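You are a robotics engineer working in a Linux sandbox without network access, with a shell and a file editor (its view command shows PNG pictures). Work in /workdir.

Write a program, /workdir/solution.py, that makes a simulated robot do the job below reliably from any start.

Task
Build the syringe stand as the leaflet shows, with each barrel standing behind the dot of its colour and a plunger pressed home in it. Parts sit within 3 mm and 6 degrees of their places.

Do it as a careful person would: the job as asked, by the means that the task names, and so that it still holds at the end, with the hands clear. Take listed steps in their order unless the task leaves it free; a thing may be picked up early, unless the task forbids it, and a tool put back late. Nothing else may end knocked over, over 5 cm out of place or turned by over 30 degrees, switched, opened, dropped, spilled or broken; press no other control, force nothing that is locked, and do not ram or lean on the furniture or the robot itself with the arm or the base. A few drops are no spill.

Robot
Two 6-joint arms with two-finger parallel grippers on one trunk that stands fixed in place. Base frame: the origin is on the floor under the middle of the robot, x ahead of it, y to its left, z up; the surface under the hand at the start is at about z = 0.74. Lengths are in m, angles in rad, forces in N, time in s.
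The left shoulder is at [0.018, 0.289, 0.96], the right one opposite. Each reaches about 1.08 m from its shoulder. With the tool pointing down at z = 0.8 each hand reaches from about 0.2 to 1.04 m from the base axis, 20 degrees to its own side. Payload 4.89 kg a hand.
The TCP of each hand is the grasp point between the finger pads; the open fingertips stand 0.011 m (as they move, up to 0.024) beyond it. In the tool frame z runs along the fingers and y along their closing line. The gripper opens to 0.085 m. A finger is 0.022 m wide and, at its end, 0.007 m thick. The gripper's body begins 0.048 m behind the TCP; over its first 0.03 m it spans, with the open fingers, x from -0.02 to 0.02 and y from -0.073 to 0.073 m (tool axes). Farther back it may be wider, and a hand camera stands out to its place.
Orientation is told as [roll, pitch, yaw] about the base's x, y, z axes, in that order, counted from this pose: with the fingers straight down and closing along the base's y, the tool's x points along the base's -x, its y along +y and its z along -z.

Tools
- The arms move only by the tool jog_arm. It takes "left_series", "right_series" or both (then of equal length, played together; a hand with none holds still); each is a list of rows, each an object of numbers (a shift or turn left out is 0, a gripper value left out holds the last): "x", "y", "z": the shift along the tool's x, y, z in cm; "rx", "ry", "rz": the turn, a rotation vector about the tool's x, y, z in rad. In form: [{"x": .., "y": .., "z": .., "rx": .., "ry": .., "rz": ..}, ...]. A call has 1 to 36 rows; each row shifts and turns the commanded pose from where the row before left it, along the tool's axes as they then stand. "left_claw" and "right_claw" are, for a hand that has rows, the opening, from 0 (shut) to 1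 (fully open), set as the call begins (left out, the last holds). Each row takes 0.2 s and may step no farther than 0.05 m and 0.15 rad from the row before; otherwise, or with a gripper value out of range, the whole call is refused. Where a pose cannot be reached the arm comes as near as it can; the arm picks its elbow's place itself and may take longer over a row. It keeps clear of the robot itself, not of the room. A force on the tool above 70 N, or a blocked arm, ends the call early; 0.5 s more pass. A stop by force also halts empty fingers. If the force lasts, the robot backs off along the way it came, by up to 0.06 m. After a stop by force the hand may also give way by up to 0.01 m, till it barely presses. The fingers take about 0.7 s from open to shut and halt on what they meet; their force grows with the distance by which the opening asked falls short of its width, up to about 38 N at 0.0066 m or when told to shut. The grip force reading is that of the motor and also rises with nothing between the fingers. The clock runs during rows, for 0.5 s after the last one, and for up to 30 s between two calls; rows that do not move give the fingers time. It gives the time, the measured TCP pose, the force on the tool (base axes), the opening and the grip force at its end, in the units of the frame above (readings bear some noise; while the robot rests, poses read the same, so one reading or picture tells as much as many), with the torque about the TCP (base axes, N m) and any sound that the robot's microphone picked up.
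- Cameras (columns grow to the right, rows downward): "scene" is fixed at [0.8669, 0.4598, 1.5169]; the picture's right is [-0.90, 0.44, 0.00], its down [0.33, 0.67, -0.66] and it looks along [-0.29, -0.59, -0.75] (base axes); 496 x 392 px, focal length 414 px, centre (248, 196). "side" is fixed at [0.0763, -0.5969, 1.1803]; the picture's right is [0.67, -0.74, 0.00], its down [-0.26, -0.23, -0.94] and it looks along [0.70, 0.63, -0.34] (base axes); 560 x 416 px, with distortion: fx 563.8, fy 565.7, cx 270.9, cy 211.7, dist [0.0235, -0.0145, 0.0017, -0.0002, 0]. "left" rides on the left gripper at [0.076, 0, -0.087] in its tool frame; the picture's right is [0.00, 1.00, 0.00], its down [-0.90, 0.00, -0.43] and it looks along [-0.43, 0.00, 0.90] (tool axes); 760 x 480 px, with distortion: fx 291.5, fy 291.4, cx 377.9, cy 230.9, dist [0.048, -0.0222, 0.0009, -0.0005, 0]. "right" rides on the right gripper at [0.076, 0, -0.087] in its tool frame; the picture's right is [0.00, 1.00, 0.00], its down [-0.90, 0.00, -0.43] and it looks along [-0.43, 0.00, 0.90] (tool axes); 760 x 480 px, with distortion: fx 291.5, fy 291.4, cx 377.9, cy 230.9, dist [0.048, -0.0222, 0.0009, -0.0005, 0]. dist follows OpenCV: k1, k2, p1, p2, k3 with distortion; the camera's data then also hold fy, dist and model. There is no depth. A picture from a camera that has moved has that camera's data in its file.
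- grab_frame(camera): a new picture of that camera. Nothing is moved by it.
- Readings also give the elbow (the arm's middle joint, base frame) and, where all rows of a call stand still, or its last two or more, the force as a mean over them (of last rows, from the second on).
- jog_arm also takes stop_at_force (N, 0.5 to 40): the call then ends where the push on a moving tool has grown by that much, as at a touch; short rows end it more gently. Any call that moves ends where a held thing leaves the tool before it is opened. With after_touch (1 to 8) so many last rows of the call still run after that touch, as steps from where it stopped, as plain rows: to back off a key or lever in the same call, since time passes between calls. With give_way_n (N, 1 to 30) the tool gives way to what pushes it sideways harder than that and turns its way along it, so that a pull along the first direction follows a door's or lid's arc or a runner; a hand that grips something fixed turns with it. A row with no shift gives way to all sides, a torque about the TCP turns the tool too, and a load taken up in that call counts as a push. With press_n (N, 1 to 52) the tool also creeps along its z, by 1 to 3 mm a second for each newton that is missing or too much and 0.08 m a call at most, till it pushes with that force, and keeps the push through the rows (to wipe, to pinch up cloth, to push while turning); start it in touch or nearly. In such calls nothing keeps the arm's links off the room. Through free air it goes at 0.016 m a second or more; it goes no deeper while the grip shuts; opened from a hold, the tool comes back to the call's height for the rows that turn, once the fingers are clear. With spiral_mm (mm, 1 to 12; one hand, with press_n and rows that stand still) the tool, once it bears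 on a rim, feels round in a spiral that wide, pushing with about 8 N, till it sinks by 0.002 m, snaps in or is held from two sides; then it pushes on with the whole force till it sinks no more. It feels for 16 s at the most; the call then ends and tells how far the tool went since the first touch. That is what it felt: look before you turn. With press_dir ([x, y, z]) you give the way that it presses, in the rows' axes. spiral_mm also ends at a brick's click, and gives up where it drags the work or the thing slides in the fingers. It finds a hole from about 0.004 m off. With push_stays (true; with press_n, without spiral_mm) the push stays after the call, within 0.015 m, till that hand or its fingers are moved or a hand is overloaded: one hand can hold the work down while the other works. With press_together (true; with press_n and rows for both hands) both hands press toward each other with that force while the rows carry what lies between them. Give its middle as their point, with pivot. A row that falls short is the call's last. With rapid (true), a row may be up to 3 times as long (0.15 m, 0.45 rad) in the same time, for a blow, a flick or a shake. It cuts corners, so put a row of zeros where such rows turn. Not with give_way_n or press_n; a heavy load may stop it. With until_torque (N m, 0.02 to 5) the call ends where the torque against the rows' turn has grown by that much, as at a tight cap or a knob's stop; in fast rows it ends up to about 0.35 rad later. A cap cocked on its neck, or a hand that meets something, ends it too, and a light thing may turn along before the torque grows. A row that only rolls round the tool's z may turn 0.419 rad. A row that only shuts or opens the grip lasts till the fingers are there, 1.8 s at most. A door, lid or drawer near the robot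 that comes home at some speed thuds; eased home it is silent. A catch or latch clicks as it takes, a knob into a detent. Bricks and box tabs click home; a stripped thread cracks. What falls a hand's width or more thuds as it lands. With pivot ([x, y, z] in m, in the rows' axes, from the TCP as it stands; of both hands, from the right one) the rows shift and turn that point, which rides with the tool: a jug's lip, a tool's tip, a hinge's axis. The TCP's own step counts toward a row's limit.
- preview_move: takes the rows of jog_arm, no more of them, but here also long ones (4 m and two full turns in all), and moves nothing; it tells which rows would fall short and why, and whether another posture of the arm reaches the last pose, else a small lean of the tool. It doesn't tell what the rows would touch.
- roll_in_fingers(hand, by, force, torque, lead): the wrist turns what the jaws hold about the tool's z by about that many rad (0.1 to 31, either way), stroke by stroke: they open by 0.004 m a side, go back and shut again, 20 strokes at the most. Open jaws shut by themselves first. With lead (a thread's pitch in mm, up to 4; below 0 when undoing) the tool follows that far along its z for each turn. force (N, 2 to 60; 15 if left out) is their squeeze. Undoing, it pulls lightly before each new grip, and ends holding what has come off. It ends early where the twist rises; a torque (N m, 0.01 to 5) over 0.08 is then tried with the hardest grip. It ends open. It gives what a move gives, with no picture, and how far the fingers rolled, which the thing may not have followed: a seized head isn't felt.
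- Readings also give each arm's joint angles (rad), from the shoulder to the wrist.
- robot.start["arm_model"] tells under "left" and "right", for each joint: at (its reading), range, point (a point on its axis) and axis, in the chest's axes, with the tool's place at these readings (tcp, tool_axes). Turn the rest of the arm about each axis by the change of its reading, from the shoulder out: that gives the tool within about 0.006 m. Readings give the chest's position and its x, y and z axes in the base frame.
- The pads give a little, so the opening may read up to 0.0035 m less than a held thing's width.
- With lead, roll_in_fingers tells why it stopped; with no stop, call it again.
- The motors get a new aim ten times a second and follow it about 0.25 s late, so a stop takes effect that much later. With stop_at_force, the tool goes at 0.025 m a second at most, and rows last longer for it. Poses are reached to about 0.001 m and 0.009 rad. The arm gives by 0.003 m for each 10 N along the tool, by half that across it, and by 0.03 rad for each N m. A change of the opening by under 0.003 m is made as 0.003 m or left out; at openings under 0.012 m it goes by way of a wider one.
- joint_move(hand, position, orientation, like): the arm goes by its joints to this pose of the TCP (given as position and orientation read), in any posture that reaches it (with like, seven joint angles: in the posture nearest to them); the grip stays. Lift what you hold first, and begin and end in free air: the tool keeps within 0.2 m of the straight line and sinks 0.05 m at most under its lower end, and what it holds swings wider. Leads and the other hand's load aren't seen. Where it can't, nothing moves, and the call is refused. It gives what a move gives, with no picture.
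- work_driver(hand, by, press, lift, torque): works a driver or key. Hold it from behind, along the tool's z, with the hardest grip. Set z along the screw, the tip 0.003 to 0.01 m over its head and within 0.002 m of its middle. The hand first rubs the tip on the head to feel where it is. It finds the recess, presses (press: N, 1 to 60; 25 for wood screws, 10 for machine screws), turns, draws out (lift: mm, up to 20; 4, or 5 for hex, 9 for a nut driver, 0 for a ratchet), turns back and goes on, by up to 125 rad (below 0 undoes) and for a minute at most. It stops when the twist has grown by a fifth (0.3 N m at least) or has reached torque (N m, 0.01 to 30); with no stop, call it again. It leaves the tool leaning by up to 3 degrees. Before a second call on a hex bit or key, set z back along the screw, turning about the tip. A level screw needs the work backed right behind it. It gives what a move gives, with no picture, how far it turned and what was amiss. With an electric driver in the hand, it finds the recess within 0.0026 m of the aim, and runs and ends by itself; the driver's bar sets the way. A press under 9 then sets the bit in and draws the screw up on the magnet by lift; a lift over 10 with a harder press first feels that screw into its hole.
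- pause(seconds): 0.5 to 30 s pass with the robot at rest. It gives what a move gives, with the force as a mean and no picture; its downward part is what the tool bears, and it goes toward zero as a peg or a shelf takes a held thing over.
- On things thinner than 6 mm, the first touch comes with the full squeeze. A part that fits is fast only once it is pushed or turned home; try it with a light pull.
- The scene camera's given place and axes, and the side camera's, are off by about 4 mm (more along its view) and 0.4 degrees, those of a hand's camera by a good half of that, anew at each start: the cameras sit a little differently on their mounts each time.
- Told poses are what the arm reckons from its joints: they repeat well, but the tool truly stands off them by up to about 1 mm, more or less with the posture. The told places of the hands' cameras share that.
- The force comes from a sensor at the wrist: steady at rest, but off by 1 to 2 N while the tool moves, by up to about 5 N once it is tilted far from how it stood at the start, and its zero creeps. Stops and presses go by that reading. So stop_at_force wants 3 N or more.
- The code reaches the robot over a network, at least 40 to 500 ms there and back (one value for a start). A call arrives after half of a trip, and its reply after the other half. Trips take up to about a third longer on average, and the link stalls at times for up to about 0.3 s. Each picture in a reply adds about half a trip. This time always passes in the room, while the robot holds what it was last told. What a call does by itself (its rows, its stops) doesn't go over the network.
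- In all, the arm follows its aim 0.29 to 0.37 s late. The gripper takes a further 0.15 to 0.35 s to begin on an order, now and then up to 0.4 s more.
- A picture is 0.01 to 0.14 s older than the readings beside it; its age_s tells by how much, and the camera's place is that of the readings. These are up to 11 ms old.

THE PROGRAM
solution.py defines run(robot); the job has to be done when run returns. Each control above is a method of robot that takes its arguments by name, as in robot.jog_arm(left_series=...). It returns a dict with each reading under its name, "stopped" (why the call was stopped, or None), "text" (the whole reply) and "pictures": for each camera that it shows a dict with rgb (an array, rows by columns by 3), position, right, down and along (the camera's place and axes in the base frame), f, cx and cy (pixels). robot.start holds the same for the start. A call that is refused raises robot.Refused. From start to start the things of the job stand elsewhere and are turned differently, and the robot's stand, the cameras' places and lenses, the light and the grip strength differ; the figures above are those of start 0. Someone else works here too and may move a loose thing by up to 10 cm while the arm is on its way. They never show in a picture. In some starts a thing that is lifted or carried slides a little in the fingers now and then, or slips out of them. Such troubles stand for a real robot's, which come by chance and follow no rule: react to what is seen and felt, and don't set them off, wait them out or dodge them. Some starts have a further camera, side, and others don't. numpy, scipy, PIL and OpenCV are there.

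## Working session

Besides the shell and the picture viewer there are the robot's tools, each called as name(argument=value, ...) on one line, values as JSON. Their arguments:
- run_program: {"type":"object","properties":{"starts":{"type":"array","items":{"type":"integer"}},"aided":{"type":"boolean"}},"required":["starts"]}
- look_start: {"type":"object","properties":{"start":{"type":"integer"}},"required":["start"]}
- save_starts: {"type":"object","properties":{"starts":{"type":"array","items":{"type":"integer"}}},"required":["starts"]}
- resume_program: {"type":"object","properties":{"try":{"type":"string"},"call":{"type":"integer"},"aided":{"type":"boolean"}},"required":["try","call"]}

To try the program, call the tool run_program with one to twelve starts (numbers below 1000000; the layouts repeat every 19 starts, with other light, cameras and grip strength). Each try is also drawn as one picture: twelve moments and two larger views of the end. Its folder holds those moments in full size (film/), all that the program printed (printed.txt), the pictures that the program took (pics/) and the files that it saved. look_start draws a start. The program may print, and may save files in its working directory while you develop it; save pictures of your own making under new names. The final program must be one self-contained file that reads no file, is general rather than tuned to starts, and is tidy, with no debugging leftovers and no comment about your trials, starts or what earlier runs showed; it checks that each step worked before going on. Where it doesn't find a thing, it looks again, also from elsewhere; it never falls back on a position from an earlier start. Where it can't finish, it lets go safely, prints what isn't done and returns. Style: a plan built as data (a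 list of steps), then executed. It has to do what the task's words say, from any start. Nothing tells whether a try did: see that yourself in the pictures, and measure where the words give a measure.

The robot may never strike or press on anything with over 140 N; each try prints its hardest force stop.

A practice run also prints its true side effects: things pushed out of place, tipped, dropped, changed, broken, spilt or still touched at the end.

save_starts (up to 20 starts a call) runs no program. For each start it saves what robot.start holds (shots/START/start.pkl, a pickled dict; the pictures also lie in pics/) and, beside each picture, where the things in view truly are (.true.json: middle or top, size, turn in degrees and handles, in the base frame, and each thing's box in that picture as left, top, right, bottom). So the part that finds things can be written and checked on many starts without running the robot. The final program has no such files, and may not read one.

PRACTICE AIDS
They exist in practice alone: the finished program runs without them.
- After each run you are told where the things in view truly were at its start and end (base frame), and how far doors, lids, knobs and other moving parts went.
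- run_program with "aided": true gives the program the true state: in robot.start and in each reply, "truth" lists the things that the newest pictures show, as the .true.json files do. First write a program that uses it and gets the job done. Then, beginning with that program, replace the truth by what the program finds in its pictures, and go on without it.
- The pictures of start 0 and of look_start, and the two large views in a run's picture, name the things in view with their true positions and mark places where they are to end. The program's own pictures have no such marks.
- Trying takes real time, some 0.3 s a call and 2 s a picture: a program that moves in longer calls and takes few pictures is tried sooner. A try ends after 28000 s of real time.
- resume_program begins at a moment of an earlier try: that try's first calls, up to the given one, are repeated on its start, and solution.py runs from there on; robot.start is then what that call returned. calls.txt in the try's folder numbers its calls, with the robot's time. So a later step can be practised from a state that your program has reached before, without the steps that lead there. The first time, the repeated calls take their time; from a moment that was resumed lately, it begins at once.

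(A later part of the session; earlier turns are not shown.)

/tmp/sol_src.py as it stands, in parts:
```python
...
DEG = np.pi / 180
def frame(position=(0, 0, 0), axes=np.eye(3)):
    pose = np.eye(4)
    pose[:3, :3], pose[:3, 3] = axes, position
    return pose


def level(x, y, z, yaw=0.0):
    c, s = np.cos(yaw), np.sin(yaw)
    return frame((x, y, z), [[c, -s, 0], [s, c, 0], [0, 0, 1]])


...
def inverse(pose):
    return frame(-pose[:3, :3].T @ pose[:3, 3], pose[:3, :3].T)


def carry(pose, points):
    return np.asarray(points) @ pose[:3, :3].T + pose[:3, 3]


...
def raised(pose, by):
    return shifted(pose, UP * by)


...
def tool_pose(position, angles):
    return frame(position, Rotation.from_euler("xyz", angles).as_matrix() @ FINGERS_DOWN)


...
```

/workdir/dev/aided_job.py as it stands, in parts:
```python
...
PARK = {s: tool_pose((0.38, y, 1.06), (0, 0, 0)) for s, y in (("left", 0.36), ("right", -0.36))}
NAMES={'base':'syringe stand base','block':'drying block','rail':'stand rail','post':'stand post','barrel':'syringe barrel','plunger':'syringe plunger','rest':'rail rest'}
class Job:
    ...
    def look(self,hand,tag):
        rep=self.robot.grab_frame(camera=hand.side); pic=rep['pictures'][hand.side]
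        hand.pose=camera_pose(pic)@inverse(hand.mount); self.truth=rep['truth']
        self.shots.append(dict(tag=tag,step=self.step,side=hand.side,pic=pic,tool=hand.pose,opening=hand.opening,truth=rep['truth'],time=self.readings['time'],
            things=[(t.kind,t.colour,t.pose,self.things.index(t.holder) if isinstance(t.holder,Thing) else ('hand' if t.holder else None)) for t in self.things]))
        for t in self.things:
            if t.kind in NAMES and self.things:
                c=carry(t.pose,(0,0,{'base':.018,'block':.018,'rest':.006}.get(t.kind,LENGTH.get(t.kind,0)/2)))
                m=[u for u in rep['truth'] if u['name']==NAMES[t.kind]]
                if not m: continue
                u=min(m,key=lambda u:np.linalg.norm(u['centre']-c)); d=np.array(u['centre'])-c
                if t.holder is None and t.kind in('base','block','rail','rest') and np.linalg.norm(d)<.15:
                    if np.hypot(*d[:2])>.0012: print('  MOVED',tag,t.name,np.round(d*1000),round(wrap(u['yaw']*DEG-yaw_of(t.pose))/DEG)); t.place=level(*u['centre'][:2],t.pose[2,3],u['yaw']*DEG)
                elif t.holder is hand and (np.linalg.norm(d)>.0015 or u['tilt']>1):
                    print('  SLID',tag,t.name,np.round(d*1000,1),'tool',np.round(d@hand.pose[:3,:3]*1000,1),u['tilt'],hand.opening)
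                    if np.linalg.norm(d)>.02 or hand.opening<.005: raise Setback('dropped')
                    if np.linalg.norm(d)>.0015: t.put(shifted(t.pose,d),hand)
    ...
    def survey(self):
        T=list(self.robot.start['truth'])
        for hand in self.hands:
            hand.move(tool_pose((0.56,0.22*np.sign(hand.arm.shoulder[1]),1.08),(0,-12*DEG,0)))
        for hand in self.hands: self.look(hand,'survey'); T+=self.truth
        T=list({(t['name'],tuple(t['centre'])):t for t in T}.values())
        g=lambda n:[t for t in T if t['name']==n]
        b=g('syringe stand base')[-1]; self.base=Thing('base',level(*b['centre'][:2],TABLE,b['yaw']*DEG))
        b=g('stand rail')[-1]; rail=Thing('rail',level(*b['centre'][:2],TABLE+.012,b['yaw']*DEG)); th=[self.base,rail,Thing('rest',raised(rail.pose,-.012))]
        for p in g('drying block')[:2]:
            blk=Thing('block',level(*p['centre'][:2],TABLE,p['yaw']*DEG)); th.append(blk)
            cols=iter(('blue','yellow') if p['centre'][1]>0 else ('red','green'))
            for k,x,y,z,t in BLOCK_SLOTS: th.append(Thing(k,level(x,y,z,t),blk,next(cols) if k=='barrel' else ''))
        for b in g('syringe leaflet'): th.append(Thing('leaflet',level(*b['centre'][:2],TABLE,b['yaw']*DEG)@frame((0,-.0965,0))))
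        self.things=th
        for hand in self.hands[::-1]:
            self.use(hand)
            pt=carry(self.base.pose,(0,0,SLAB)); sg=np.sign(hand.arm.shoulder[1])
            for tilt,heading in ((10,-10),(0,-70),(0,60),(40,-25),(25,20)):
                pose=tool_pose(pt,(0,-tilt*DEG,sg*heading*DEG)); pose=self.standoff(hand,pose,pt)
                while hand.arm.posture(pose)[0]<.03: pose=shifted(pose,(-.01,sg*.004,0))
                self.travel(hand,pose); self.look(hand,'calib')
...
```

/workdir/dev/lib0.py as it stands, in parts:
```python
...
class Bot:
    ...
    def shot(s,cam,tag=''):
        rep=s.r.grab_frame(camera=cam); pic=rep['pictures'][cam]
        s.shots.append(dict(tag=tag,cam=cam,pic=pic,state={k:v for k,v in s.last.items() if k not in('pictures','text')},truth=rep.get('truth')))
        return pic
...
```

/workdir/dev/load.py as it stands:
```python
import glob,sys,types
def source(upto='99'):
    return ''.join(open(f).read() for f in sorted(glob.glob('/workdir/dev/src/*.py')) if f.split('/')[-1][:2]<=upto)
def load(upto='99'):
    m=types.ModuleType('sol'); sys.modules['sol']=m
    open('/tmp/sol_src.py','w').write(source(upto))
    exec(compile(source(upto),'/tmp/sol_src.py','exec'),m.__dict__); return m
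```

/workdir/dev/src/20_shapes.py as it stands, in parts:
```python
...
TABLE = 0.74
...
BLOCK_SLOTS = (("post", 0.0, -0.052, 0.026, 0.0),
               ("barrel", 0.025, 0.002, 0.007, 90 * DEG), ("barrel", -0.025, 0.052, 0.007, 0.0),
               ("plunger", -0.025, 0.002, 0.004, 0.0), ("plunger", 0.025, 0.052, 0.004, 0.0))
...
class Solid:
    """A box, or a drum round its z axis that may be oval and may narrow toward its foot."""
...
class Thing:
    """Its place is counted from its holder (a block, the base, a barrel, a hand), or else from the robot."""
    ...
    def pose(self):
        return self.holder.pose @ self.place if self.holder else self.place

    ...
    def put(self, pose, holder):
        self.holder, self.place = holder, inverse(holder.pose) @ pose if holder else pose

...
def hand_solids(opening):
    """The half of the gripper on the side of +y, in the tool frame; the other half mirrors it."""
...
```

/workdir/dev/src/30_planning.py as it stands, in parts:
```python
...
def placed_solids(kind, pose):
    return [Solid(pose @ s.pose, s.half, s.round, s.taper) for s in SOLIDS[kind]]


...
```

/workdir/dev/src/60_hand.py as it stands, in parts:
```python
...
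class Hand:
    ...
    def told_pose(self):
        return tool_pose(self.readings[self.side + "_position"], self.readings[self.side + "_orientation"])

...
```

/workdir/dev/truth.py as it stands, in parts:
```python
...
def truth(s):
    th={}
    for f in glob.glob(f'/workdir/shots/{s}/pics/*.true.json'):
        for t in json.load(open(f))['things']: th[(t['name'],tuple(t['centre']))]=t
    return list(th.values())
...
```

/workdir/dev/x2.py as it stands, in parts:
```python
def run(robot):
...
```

```bash
cd /workdir
cat > dev/shots.py <<'EOF'
import pickle,numpy as np,sys
sys.path.insert(0,'/workdir/dev')
def shots(run): return pickle.load(open(f'/workdir/runs/{run}/shots.pkl','rb'))
EOF
python - <<'EOF'
import sys; sys.path.insert(0,'dev')
from shots import *
for s in range(4):
    S=shots(f'011_start{s}'); cur=None; line=''
    for sh in S:
        if 'barrel' not in sh['step']: continue
        col=sh['step'].split()[0]; th=[t for t in sh['things'] if t[0]=='barrel' and t[1]==col][0]
        c=th[2][:3,3]+th[2][:3,2]*.0575; T=[t for t in sh['truth'] if 'barrel' in t['name']]
        if not T: continue
        u=min(T,key=lambda t:np.linalg.norm(t['centre']-c))
        if sh['step']!=cur: print(line); cur=sh['step']; line=f'{s} {col:7s}'
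        line+=' %s %3.0f'%(sh['tag'][:4],(u['yaw']-np.degrees(np.arctan2(th[2][1,0],th[2][0,0]))+90)%180-90)
    print(line)
EOF
python -c "
import pickle,numpy as np,cv2
ims=[]
for r,st in (('011_start2','blue barrel'),('011_start3','yellow barrel')):
  S=pickle.load(open(f'runs/{r}/shots.pkl','rb'))
  ims.append(np.hstack([cv2.resize(s['pic']['rgb'][0:420,280:480],None,fx=1.3,fy=1.3,interpolation=cv2.INTER_CUBIC) for s in S if s['step']==st and s['tag'] in('grip','lifted','carry','hover','in','released')]))
cv2.imwrite('view/a.png',np.vstack(ims)[...,::-1])
"
```

```text
0 blue    stan   0 pre   0 grip   0 lift   0 carr   1 hove  -0 in  -0 rele   0
0 red     stan   0 pre   0 grip   0 lift   0 carr   2 hove   2 in   2 rele  -2
0 yellow  stan   0 pre   0 grip   0 lift  -0 carr   0 hove   0 in   0 rele  -6
0 green   stan   0 pre   0 grip   0 lift   0 carr   0 hove   0 in   0 rele   0

1 blue    stan   0 pre   0 grip   0 lift -10 drop  14
1 red     stan   0 pre   0 grip   0 lift   0 carr   0 hove  -1 in  -1 rele   7
1 yellow  stan   0 pre   0 grip   0 lift   0 carr   0 hove  -0 in  -0 rele  -2
1 green   setb   0 setb   0

2 red     stan  -1 pre  -1 grip  -1 lift  -1 carr  -1 hove  -1 in  -1 rele   1
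2 blue    stan   0 pre   0 grip   0 lift   0 carr  -0 hove  -0 in  -0 rele  13
2 green   stan   0 pre   0 grip   0 lift  -0 carr  -1 hove  -1 in  -1 rele  -1
2 yellow  stan   0 pre   0 grip   0 lift  -0 carr   0 hove   0 in   0 rele   0

3 red     stan   0 pre   0 grip   0 lift  -0 carr   0 hove   0 in   0 rele  -3
3 blue    stan   0 pre   0 grip   0 lift  -0 carr   1 hove   1 in   1 rele   2
3 green   stan   0 pre   0 grip  -1 lift  -1 carr  -1 hove  -1 in  -1 rele  -1
3 yellow  stan   0 pre   0 grip   0 lift  -0 carr   1 hove   1 in   1 rele -10
```

View /workdir/view/a.png

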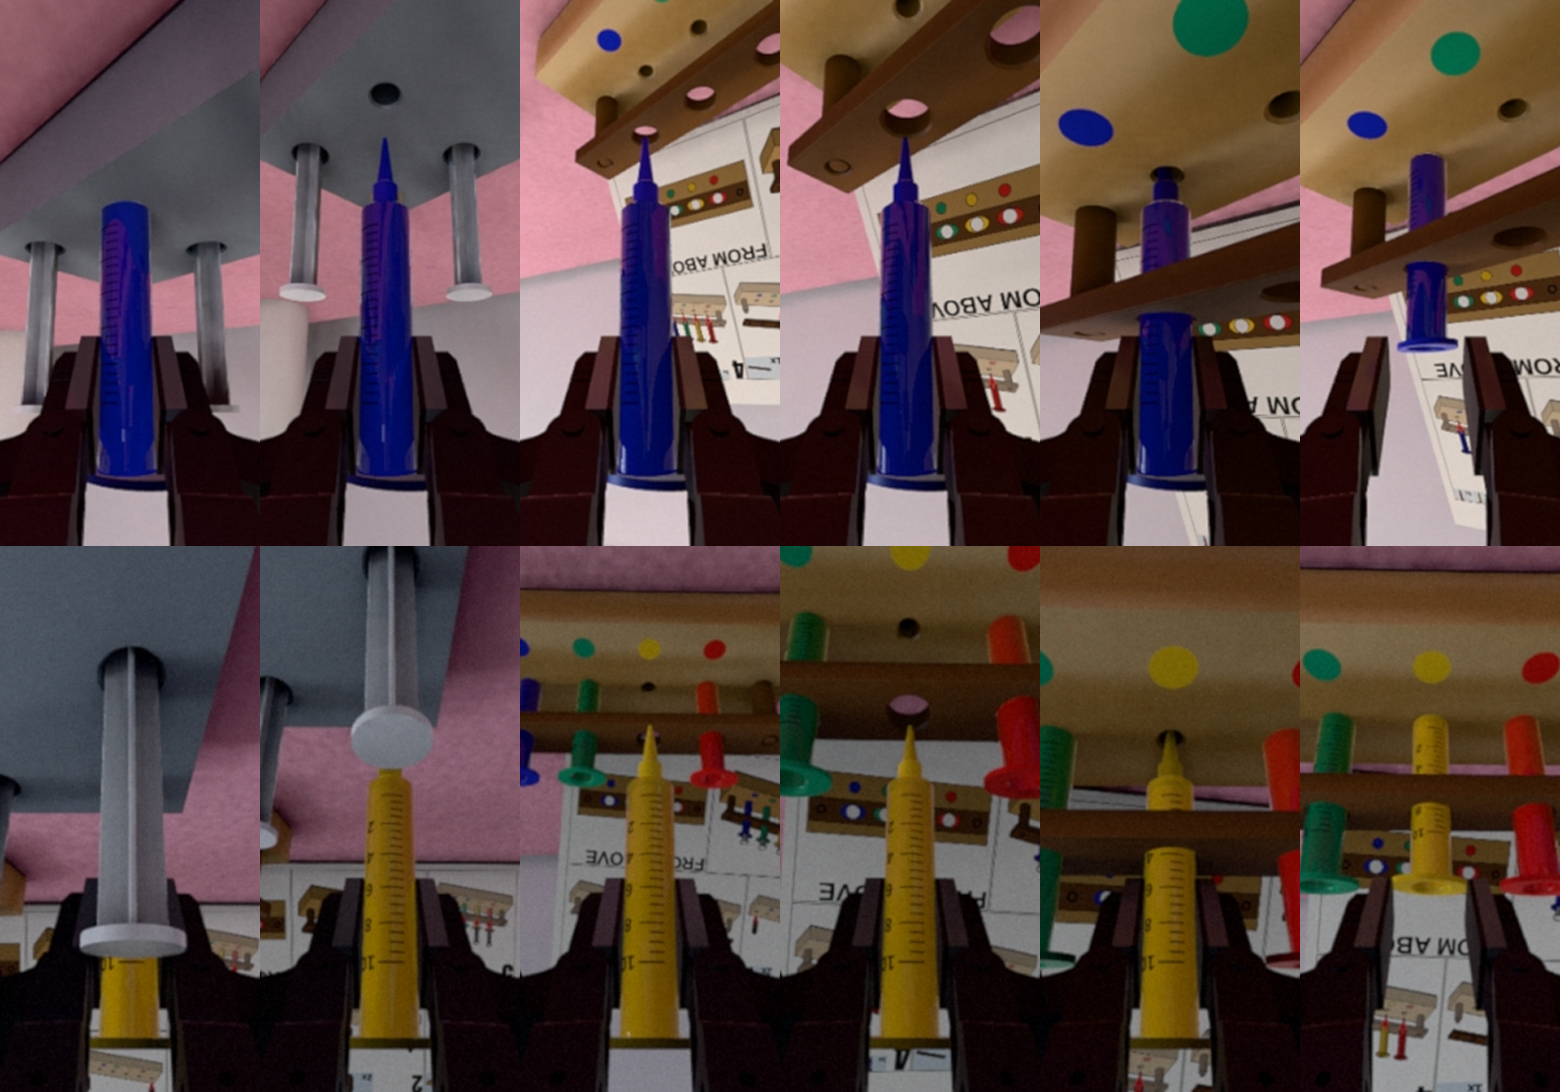

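```bash
cd /workdir
cat > dev/t_col.py <<'EOF'
import sys; sys.path.insert(0,'/workdir/dev')
from t_plan import *; from geo import project
import matplotlib; matplotlib.use('Agg')
EOF
python -c "import matplotlib" 2>&1; python - <<'EOF'
import sys; sys.path.insert(0,'dev')
from shots import *
import cv2
ims=[]
for s in range(4):
    S=shots(f'011_start{s}'); ims.append(np.hstack([cv2.resize(S[i]['pic']['rgb'],None,fx=.66,fy=.66,interpolation=cv2.INTER_AREA) for i in (0,1,2)]))
cv2.imwrite('view/a.png',np.vstack(ims)[...,::-1])
print({k:v for k,v in S[0]['pic'].items() if k!='rgb'})
EOF
```

```text
Traceback (most recent call last):
  File "<string>", line 1, in <module>
    import matplotlib
ModuleNotFoundError: No module named 'matplotlib'
{'position': array([0.4682, 0.2217, 1.1485]), 'right': array([ 0.0013,  1.    , -0.0036]), 'down': array([0.7952, 0.0011, 0.6064]), 'along': array([ 0.6064, -0.0036, -0.7952]), 'f': 291.5, 'cx': 377.9, 'cy': 230.9, 'fy': 291.4, 'dist': array([ 0.048 , -0.0222,  0.0009, -0.0005,  0.    ]), 'model': 'radial', 'age_s': 0.03}
```

View /workdir/view/a.png

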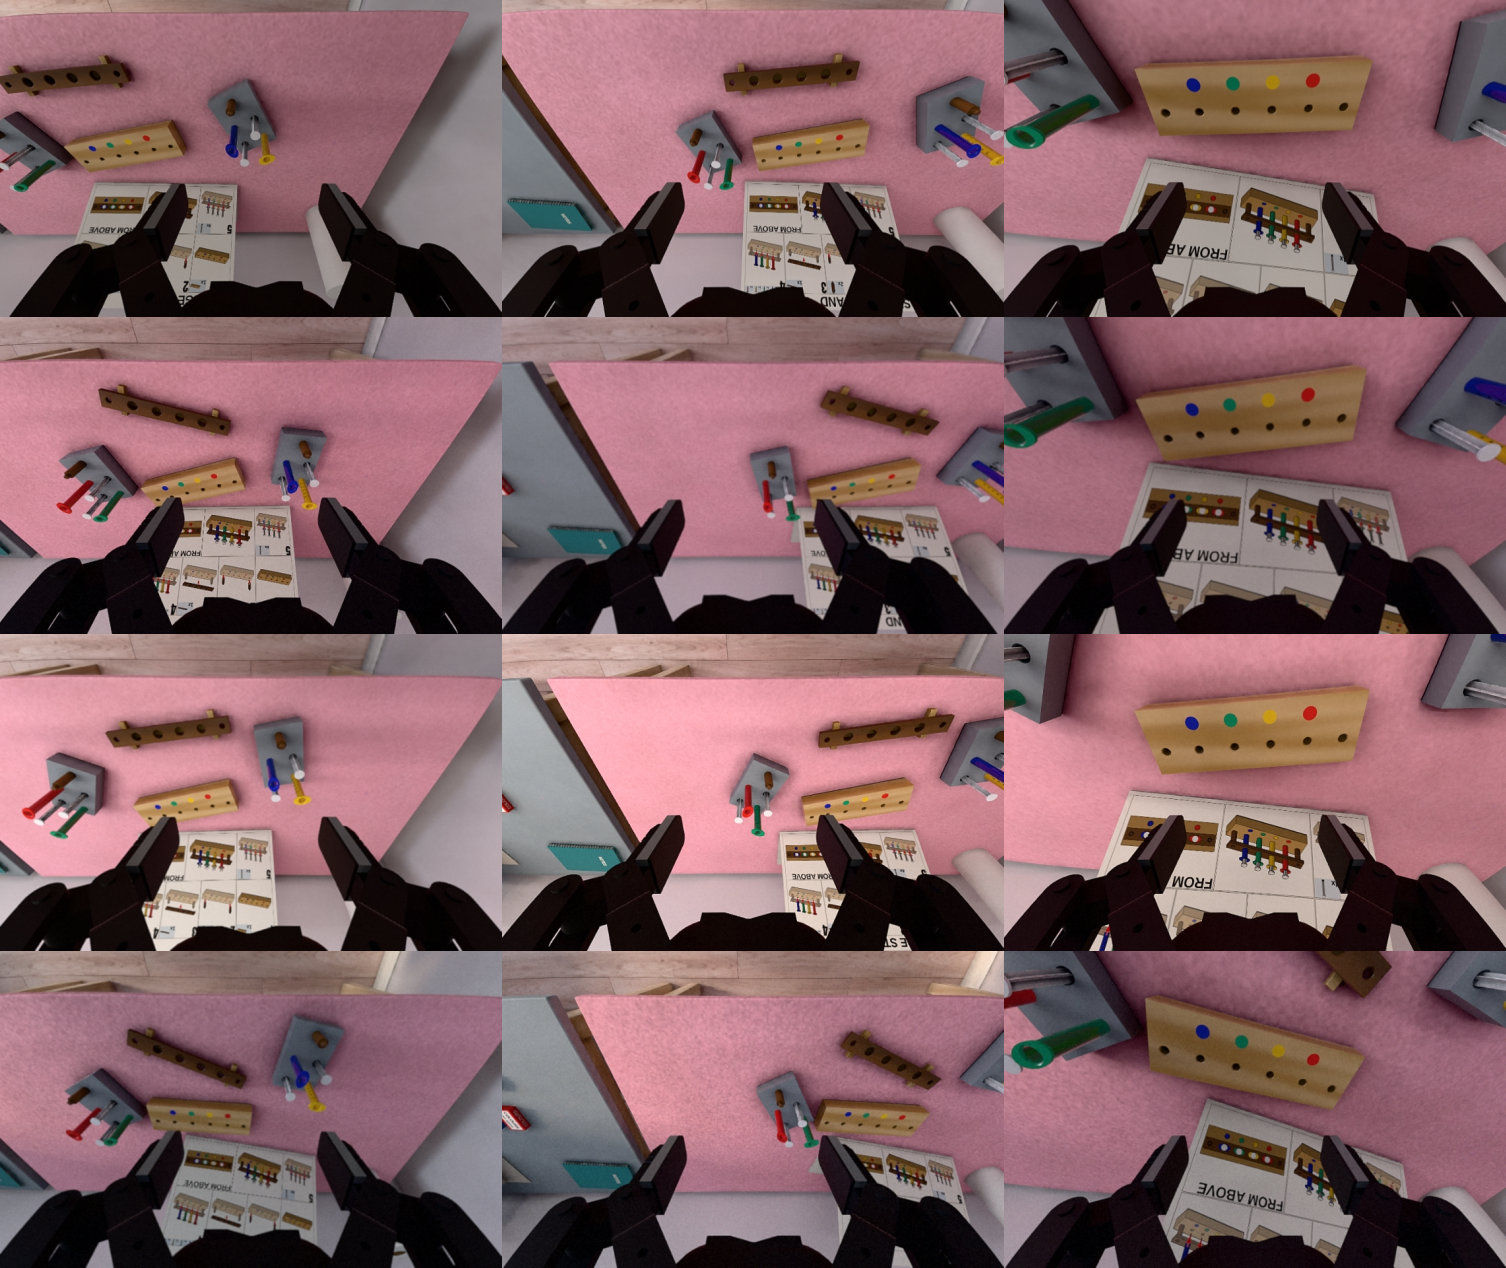

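save_starts(starts=[19,20,21,22,23,24,25,26,27,28,29,30,31,32,33,34,35,36,37,38])

```text
shots/19: start.pkl, pics/000_scene.true.json, pics/000_right.true.json, pics/000_left.true.json, pics/000_side.true.json
shots/20: start.pkl, pics/000_scene.true.json, pics/000_right.true.json, pics/000_left.true.json, pics/000_side.true.json
shots/21: start.pkl, pics/000_scene.true.json, pics/000_right.true.json, pics/000_left.true.json, pics/000_side.true.json
shots/22: start.pkl, pics/000_scene.true.json, pics/000_right.true.json, pics/000_left.true.json, pics/000_side.true.json
shots/23: start.pkl, pics/000_scene.true.json, pics/000_right.true.json, pics/000_left.true.json, pics/000_side.true.json
shots/24: start.pkl, pics/000_scene.true.json, pics/000_right.true.json, pics/000_left.true.json, pics/000_side.true.json
shots/25: start.pkl, pics/000_scene.true.json, pics/000_right.true.json, pics/000_left.true.json, pics/000_side.true.json
shots/26: start.pkl, pics/000_scene.true.json, pics/000_right.true.json, pics/000_left.true.json, pics/000_side.true.json
shots/27: start.pkl, pics/000_scene.true.json, pics/000_right.true.json, pics/000_left.true.json, pics/000_side.true.json
shots/28: start.pkl, pics/000_scene.true.json, pics/000_right.true.json, pics/000_left.true.json, pics/000_side.true.json
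shots/29: start.pkl, pics/000_scene.true.json, pics/000_right.true.json, pics/000_left.true.json, pics/000_side.true.json
shots/30: start.pkl, pics/000_scene.true.json, pics/000_right.true.json, pics/000_left.true.json, pics/000_side.true.json
shots/31: start.pkl, pics/000_scene.true.json, pics/000_right.true.json, pics/000_left.true.json, pics/000_side.true.json
shots/32: start.pkl, pics/000_scene.true.json, pics/000_right.true.json, pics/000_left.true.json, pics/000_side.true.json
shots/33: start.pkl, pics/000_scene.true.json, pics/000_right.true.json, pics/000_left.true.json, pics/000_side.true.json
shots/34: start.pkl, pics/000_scene.true.json, pics/000_right.true.json, pics/000_left.true.json, pics/000_side.true.json
shots/35: start.pkl, pics/000_scene.true.json, pics/000_right.true.json, pics/000_left.true.json, pics/000_side.true.json
shots/36: start.pkl, pics/000_scene.true.json, pics/000_right.true.json, pics/000_left.true.json, pics/000_side.true.json
shots/37: start.pkl, pics/000_scene.true.json, pics/000_right.true.json, pics/000_left.true.json, pics/000_side.true.json
shots/38: start.pkl, pics/000_scene.true.json, pics/000_right.true.json, pics/000_left.true.json, pics/000_side.true.json
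```

```bash
cd /workdir && cat > dev/src/40_camera.py <<'EOF'
# ---------------------------------------------------------------------------------------------------- pictures

def camera_pose(picture):
    axes = np.column_stack([picture["right"], picture["down"], picture["along"]])
    return frame(picture["position"], Rotation.from_matrix(axes).as_matrix())


def first_hit(eye, rays, solids, swell=0.0):
    """For each ray from the eye, the multiple of it at which it first meets one of the solids."""
    nearest = np.full(len(rays), np.inf)
    for solid in solids:
        half = np.maximum(solid.half + swell, 1e-4)
        start = (eye - solid.pose[:3, 3]) @ solid.pose[:3, :3] / half
        along = rays @ solid.pose[:3, :3] / half + 1e-9
        enter, leave = (-np.sign(along) - start) / along, (np.sign(along) - start) / along
        if solid.round:
            a, b = (along[:, :2] ** 2).sum(axis=1), along[:, :2] @ start[:2]
            root = np.sqrt(np.maximum(b ** 2 - a * (start[:2] @ start[:2] - 1), 0))
            enter[:, :2], leave[:, :2] = ((-b - root) / a)[:, None], ((-b + root) / a)[:, None]
        enter, leave = enter.max(axis=1), leave.min(axis=1)
        nearest = np.where((enter < leave) & (enter > 0), np.minimum(nearest, enter), nearest)
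    return nearest


class View:
    """A picture from a hand camera, freed of distortion, with the gripper that shows in it."""

    def __init__(self, picture, hand):
        self.hand, self.told = hand, camera_pose(picture)
        self.focal = np.array([picture["f"], picture.get("fy", picture["f"])])
        self.centre = np.array([picture["cx"], picture["cy"]]) - 0.5
        self.size = np.array(picture["rgb"].shape[1::-1])
        lens = np.array([[self.focal[0], 0, self.centre[0]], [0, self.focal[1], self.centre[1]], [0, 0, 1]])
        maps = cv2.initUndistortRectifyMap(lens, np.array(picture.get("dist", np.zeros(5)), float), None, lens,
                                           tuple(map(int, self.size)), cv2.CV_32FC1)
        self.rgb = cv2.remap(np.float32(picture["rgb"]), *maps, cv2.INTER_CUBIC, borderMode=cv2.BORDER_REPLICATE)
        tool, half = self.told @ inverse(hand.mount), hand_solids(round(hand.opening, 3))[:7]
        self.gripper = [Solid(tool @ level(0, 0, 0, turn) @ s.pose, s.half) for s in half for turn in (0, np.pi)]

    @property
    def pose(self):
        return self.told @ self.hand.mount_error

    @property
    def eye(self):
        return self.pose[:3, 3]

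    def project(self, points):
        local = carry(inverse(self.pose), points)
        return local[..., :2] / np.maximum(local[..., 2:], 1e-3) * self.focal + self.centre

    def inside(self, pixels, margin=0):
        return ((pixels >= margin) & (pixels <= self.size - 1 - margin)).all(axis=-1)

    def sees(self, points, solids):
        """Which of the points lie in the picture, hidden neither by the solids nor by the gripper."""
        rays = points - self.eye
        return (self.inside(self.project(points), 6) & (first_hit(self.eye, rays, solids, -0.0003) > 0.998)
                & (first_hit(self.eye, rays, self.gripper, self.swell) > 1))
    swell = 0.0


def look_up(image, pixels):
    """The image's values at the pixels, for an array of pixels of any shape."""
    flat = np.float32(pixels).reshape(-1, 2)
    padded = np.resize(flat, (len(flat) // 1000 + 1, 1000, 2))
    values = cv2.remap(image, padded, None, cv2.INTER_LINEAR, borderMode=cv2.BORDER_REPLICATE)
    return values.reshape(-1, *image.shape[2:])[:len(flat)].reshape(*pixels.shape[:-1], *image.shape[2:])


EOF
cat > dev/data.py <<'EOF'
import sys,pickle,numpy as np,cv2; sys.path.insert(0,'/workdir/dev')
from load import load; from truth import truth,start; from shots import shots
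import os
S=load(os.environ.get('UPTO','59')); globals().update({k:v for k,v in S.__dict__.items() if not k.startswith('__')})
class FakeHand:
    def __init__(s,st,side):
        s.side=side; s.pose=tool_pose(st[side+'_position'],st[side+'_orientation']); s.mount=inverse(s.pose)@camera_pose(st['pictures'][side]); s.mount_error=np.eye(4); s.opening=.0853; s.load=None
def world(s):
    T=truth(s%19); th=[]
    g=lambda n:[t for t in T if t['name']==n]
    b=g('syringe stand base')[0]; base=Thing('base',level(*b['centre'][:2],TABLE,b['yaw']*DEG))
    b=g('stand rail')[0]; rail=Thing('rail',level(*b['centre'][:2],TABLE+.012,b['yaw']*DEG)); th=[base,rail,Thing('rest',raised(rail.pose,-.012))]
    for p in g('stand post'):
        yaw=p['yaw']*DEG; blk=Thing('block',level(*p['centre'][:2],TABLE,yaw)@frame((0,.052,0))); th.append(blk)
        cols=iter(('blue','yellow') if p['centre'][1]>0 else ('red','green'))
        for k,x,y,z,t in BLOCK_SLOTS: th.append(Thing(k,level(x,y,z,t),blk,next(cols) if k=='barrel' else ''))
    for b in g('syringe leaflet'): th.append(Thing('leaflet',level(*b['centre'][:2],TABLE,b['yaw']*DEG)@frame((0,-.0965,0))))
    return th
def start_views(s):
    st=start(s); return [View(st['pictures'][side],FakeHand(st,side)) for side in('left','right')]
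def run_views(run):
    s=int(run.split('start')[1]); st=start(s if s<39 else s%19); H={side:FakeHand(st,side) for side in('left','right')}; out=[]
    for sh in shots(run):
        h=H[sh['side']]; h.opening=sh['opening']; v=View(sh['pic'],h); v.shot=sh; out.append(v)
    return out,H
def shot_things(v):
    th=[Thing(k,p,None,c) for k,c,p,h in v.shot['things']]
    for t,(k,c,p,h) in zip(th,v.shot['things']):
        if h=='hand': v.hand.pose=v.shot['tool']; t.put(p,v.hand)
    for t,(k,c,p,h) in zip(th,v.shot['things']):
        if h is not None and h!='hand': t.put(p,th[h])
    return th
def solids_of(things): return [s for t in things for s in placed_solids(t.kind,t.pose)]
EOF
cat > dev/t_col.py <<'EOF'
from data import *
rng=np.random.default_rng(0); stats={}
def add(v,th):
    sol=solids_of(th); L=np.log(cv2.GaussianBlur(v.rgb,(0,0),1).clip(0)+6)
    F=np.dstack([L[...,0]-L[...,1],L[...,2]-L[...,1],L.mean(2)])
    P=np.c_[rng.uniform(.52,.92,600),rng.uniform(-.4,.4,600),np.full(600,TABLE)]; ok=v.sees(P,sol)
    if ok.sum()<30: return
    tab=np.median(look_up(F,v.project(P[ok])),0); stats.setdefault('TABLE',[]).append(tab[None]); stats.setdefault('table',[]).append(look_up(F,v.project(P[ok]))-tab)
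    px=np.c_[rng.uniform(5,755,6000),rng.uniform(5,475,6000)]; rays=np.c_[(px-v.centre)/v.focal,np.ones(len(px))]@v.pose[:3,:3].T
    allhit=np.minimum(first_hit(v.eye,rays,sol,.001),first_hit(v.eye,rays,v.gripper,.003)); tz=(TABLE-v.eye[2])/rays[:,2]
    for t in th:
        h=first_hit(v.eye,rays,placed_solids(t.kind,t.pose),-.002 if t.kind!='leaflet' else 0); others=np.minimum(first_hit(v.eye,rays,solids_of([u for u in th if u is not t]),.002),first_hit(v.eye,rays,v.gripper,.003))
        ok=(h<others)&((h<tz)|(tz<0))
        if ok.sum(): stats.setdefault(t.colour or t.kind,[]).append(look_up(F,px[ok])-tab)
for s in range(39):
    th=world(s)
    for v in start_views(s): add(v,th)
for s in range(4):
    V,H=run_views(f'011_start{s}')
    for v in V[2::4]: add(v,[t for t in shot_things(v) if t.pose[2,3]>.5])
for k,a in stats.items():
    med=np.array([np.median(x,0) for x in a if len(x)>3 or k=='TABLE']); a=np.vstack(a)
    f=lambda q:' '.join('%5.2f'%x for x in q)
    print('%-8s'%k,len(a),'|'.join(f(np.percentile(a[:,i],(3,15,50,85,97))) for i in range(3)),' med sd',f(med.std(0)))
EOF
cd dev && time python t_col.py
```

```text
TABLE    165  0.32  0.35  0.40  0.44  0.47| 0.05  0.07  0.10  0.15  0.19| 4.64  4.75  4.93  5.08  5.19  med sd  0.04  0.04  0.15
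table    34860 -0.27 -0.03  0.00  0.04  0.19|-0.17 -0.02  0.00  0.02  0.07|-0.69 -0.24  0.00  0.12  0.23  med sd  0.00  0.00  0.00
base     45935 -0.23 -0.19 -0.13  0.01  0.15|-0.94 -0.72 -0.52 -0.41 -0.29|-1.17 -0.69 -0.30 -0.08  0.03  med sd  0.07  0.08  0.19
rail     18684 -0.15 -0.01  0.11  0.26  0.46|-1.16 -0.98 -0.70 -0.36 -0.13|-2.29 -1.76 -1.32 -0.90 -0.51  med sd  0.10  0.21  0.26
rest     1115 -0.19 -0.17 -0.08  0.22  0.35|-1.27 -0.96 -0.51 -0.34 -0.05|-1.58 -1.25 -0.43 -0.06  0.04  med sd  0.12  0.18  0.35
block    39482 -0.47 -0.44 -0.40 -0.19  0.12|-0.05 -0.04 -0.02  0.05  0.17|-1.38 -0.82 -0.41 -0.22 -0.08  med sd  0.13  0.04  0.24
post     2588 -0.11  0.10  0.24  0.40  0.60|-1.44 -1.28 -0.98 -0.44 -0.10|-2.70 -2.23 -1.65 -1.21 -0.75  med sd  0.11  0.26  0.38
blue     1916 -1.33 -0.81 -0.34  0.33  0.58| 0.09  0.76  1.50  1.82  2.04|-2.18 -1.72 -1.29 -0.91 -0.31  med sd  0.31  0.36  0.26
plunger  4029 -0.41 -0.38 -0.31 -0.16  0.05|-0.10 -0.07 -0.04  0.01  0.12|-2.30 -1.03 -0.36  0.15  0.35  med sd  0.08  0.03  0.41
red      3045  0.05  0.87  1.50  1.88  2.20|-1.18 -0.54 -0.12  0.13  0.41|-2.36 -1.99 -1.37 -0.92 -0.33  med sd  0.33  0.21  0.29
green    2555 -2.72 -2.24 -1.33 -0.73 -0.19|-1.07 -0.65 -0.47 -0.34 -0.08|-1.76 -1.43 -1.16 -0.69 -0.17  med sd  0.45  0.10  0.26
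yellow   1385 -0.20 -0.14 -0.08  0.03  0.09|-2.80 -2.48 -1.76 -1.16 -0.38|-1.41 -1.00 -0.68 -0.42 -0.20  med sd  0.05  0.43  0.20
leaflet  14773 -0.39 -0.37 -0.31 -0.09  0.18|-0.90 -0.61 -0.13 -0.11 -0.04|-1.49 -0.70  0.04  0.27  0.35  med sd  0.03  0.01  0.14
real	1m58.047s
user	1m57.997s
sys	0m1.959s
```

```bash
cd /workdir && python -c "
import pickle,numpy as np,cv2
ims=[]
for r in ('011_start2','011_start3'):
  S=pickle.load(open(f'runs/{r}/shots.pkl','rb'))
  P=[s for s in S if s['step']=='plunger']; Q=[s for s in S if s['step']=='post']
  L=[P[3],P[5],P[6],P[7],P[8],Q[5],Q[7]]; print([s['tag'] for s in L])
  ims.append(np.hstack([cv2.resize(s['pic']['rgb'][60:400,305:455],None,fx=1.55,fy=1.55,interpolation=cv2.INTER_CUBIC) for s in L]))
cv2.imwrite('view/a.png',np.vstack(ims)[...,::-1])
"
```

```text
['lifted', 'hover', 'in', 'released', 'press', 'hover', 'released']
['lifted', 'hover', 'in', 'released', 'press', 'hover', 'released']
```

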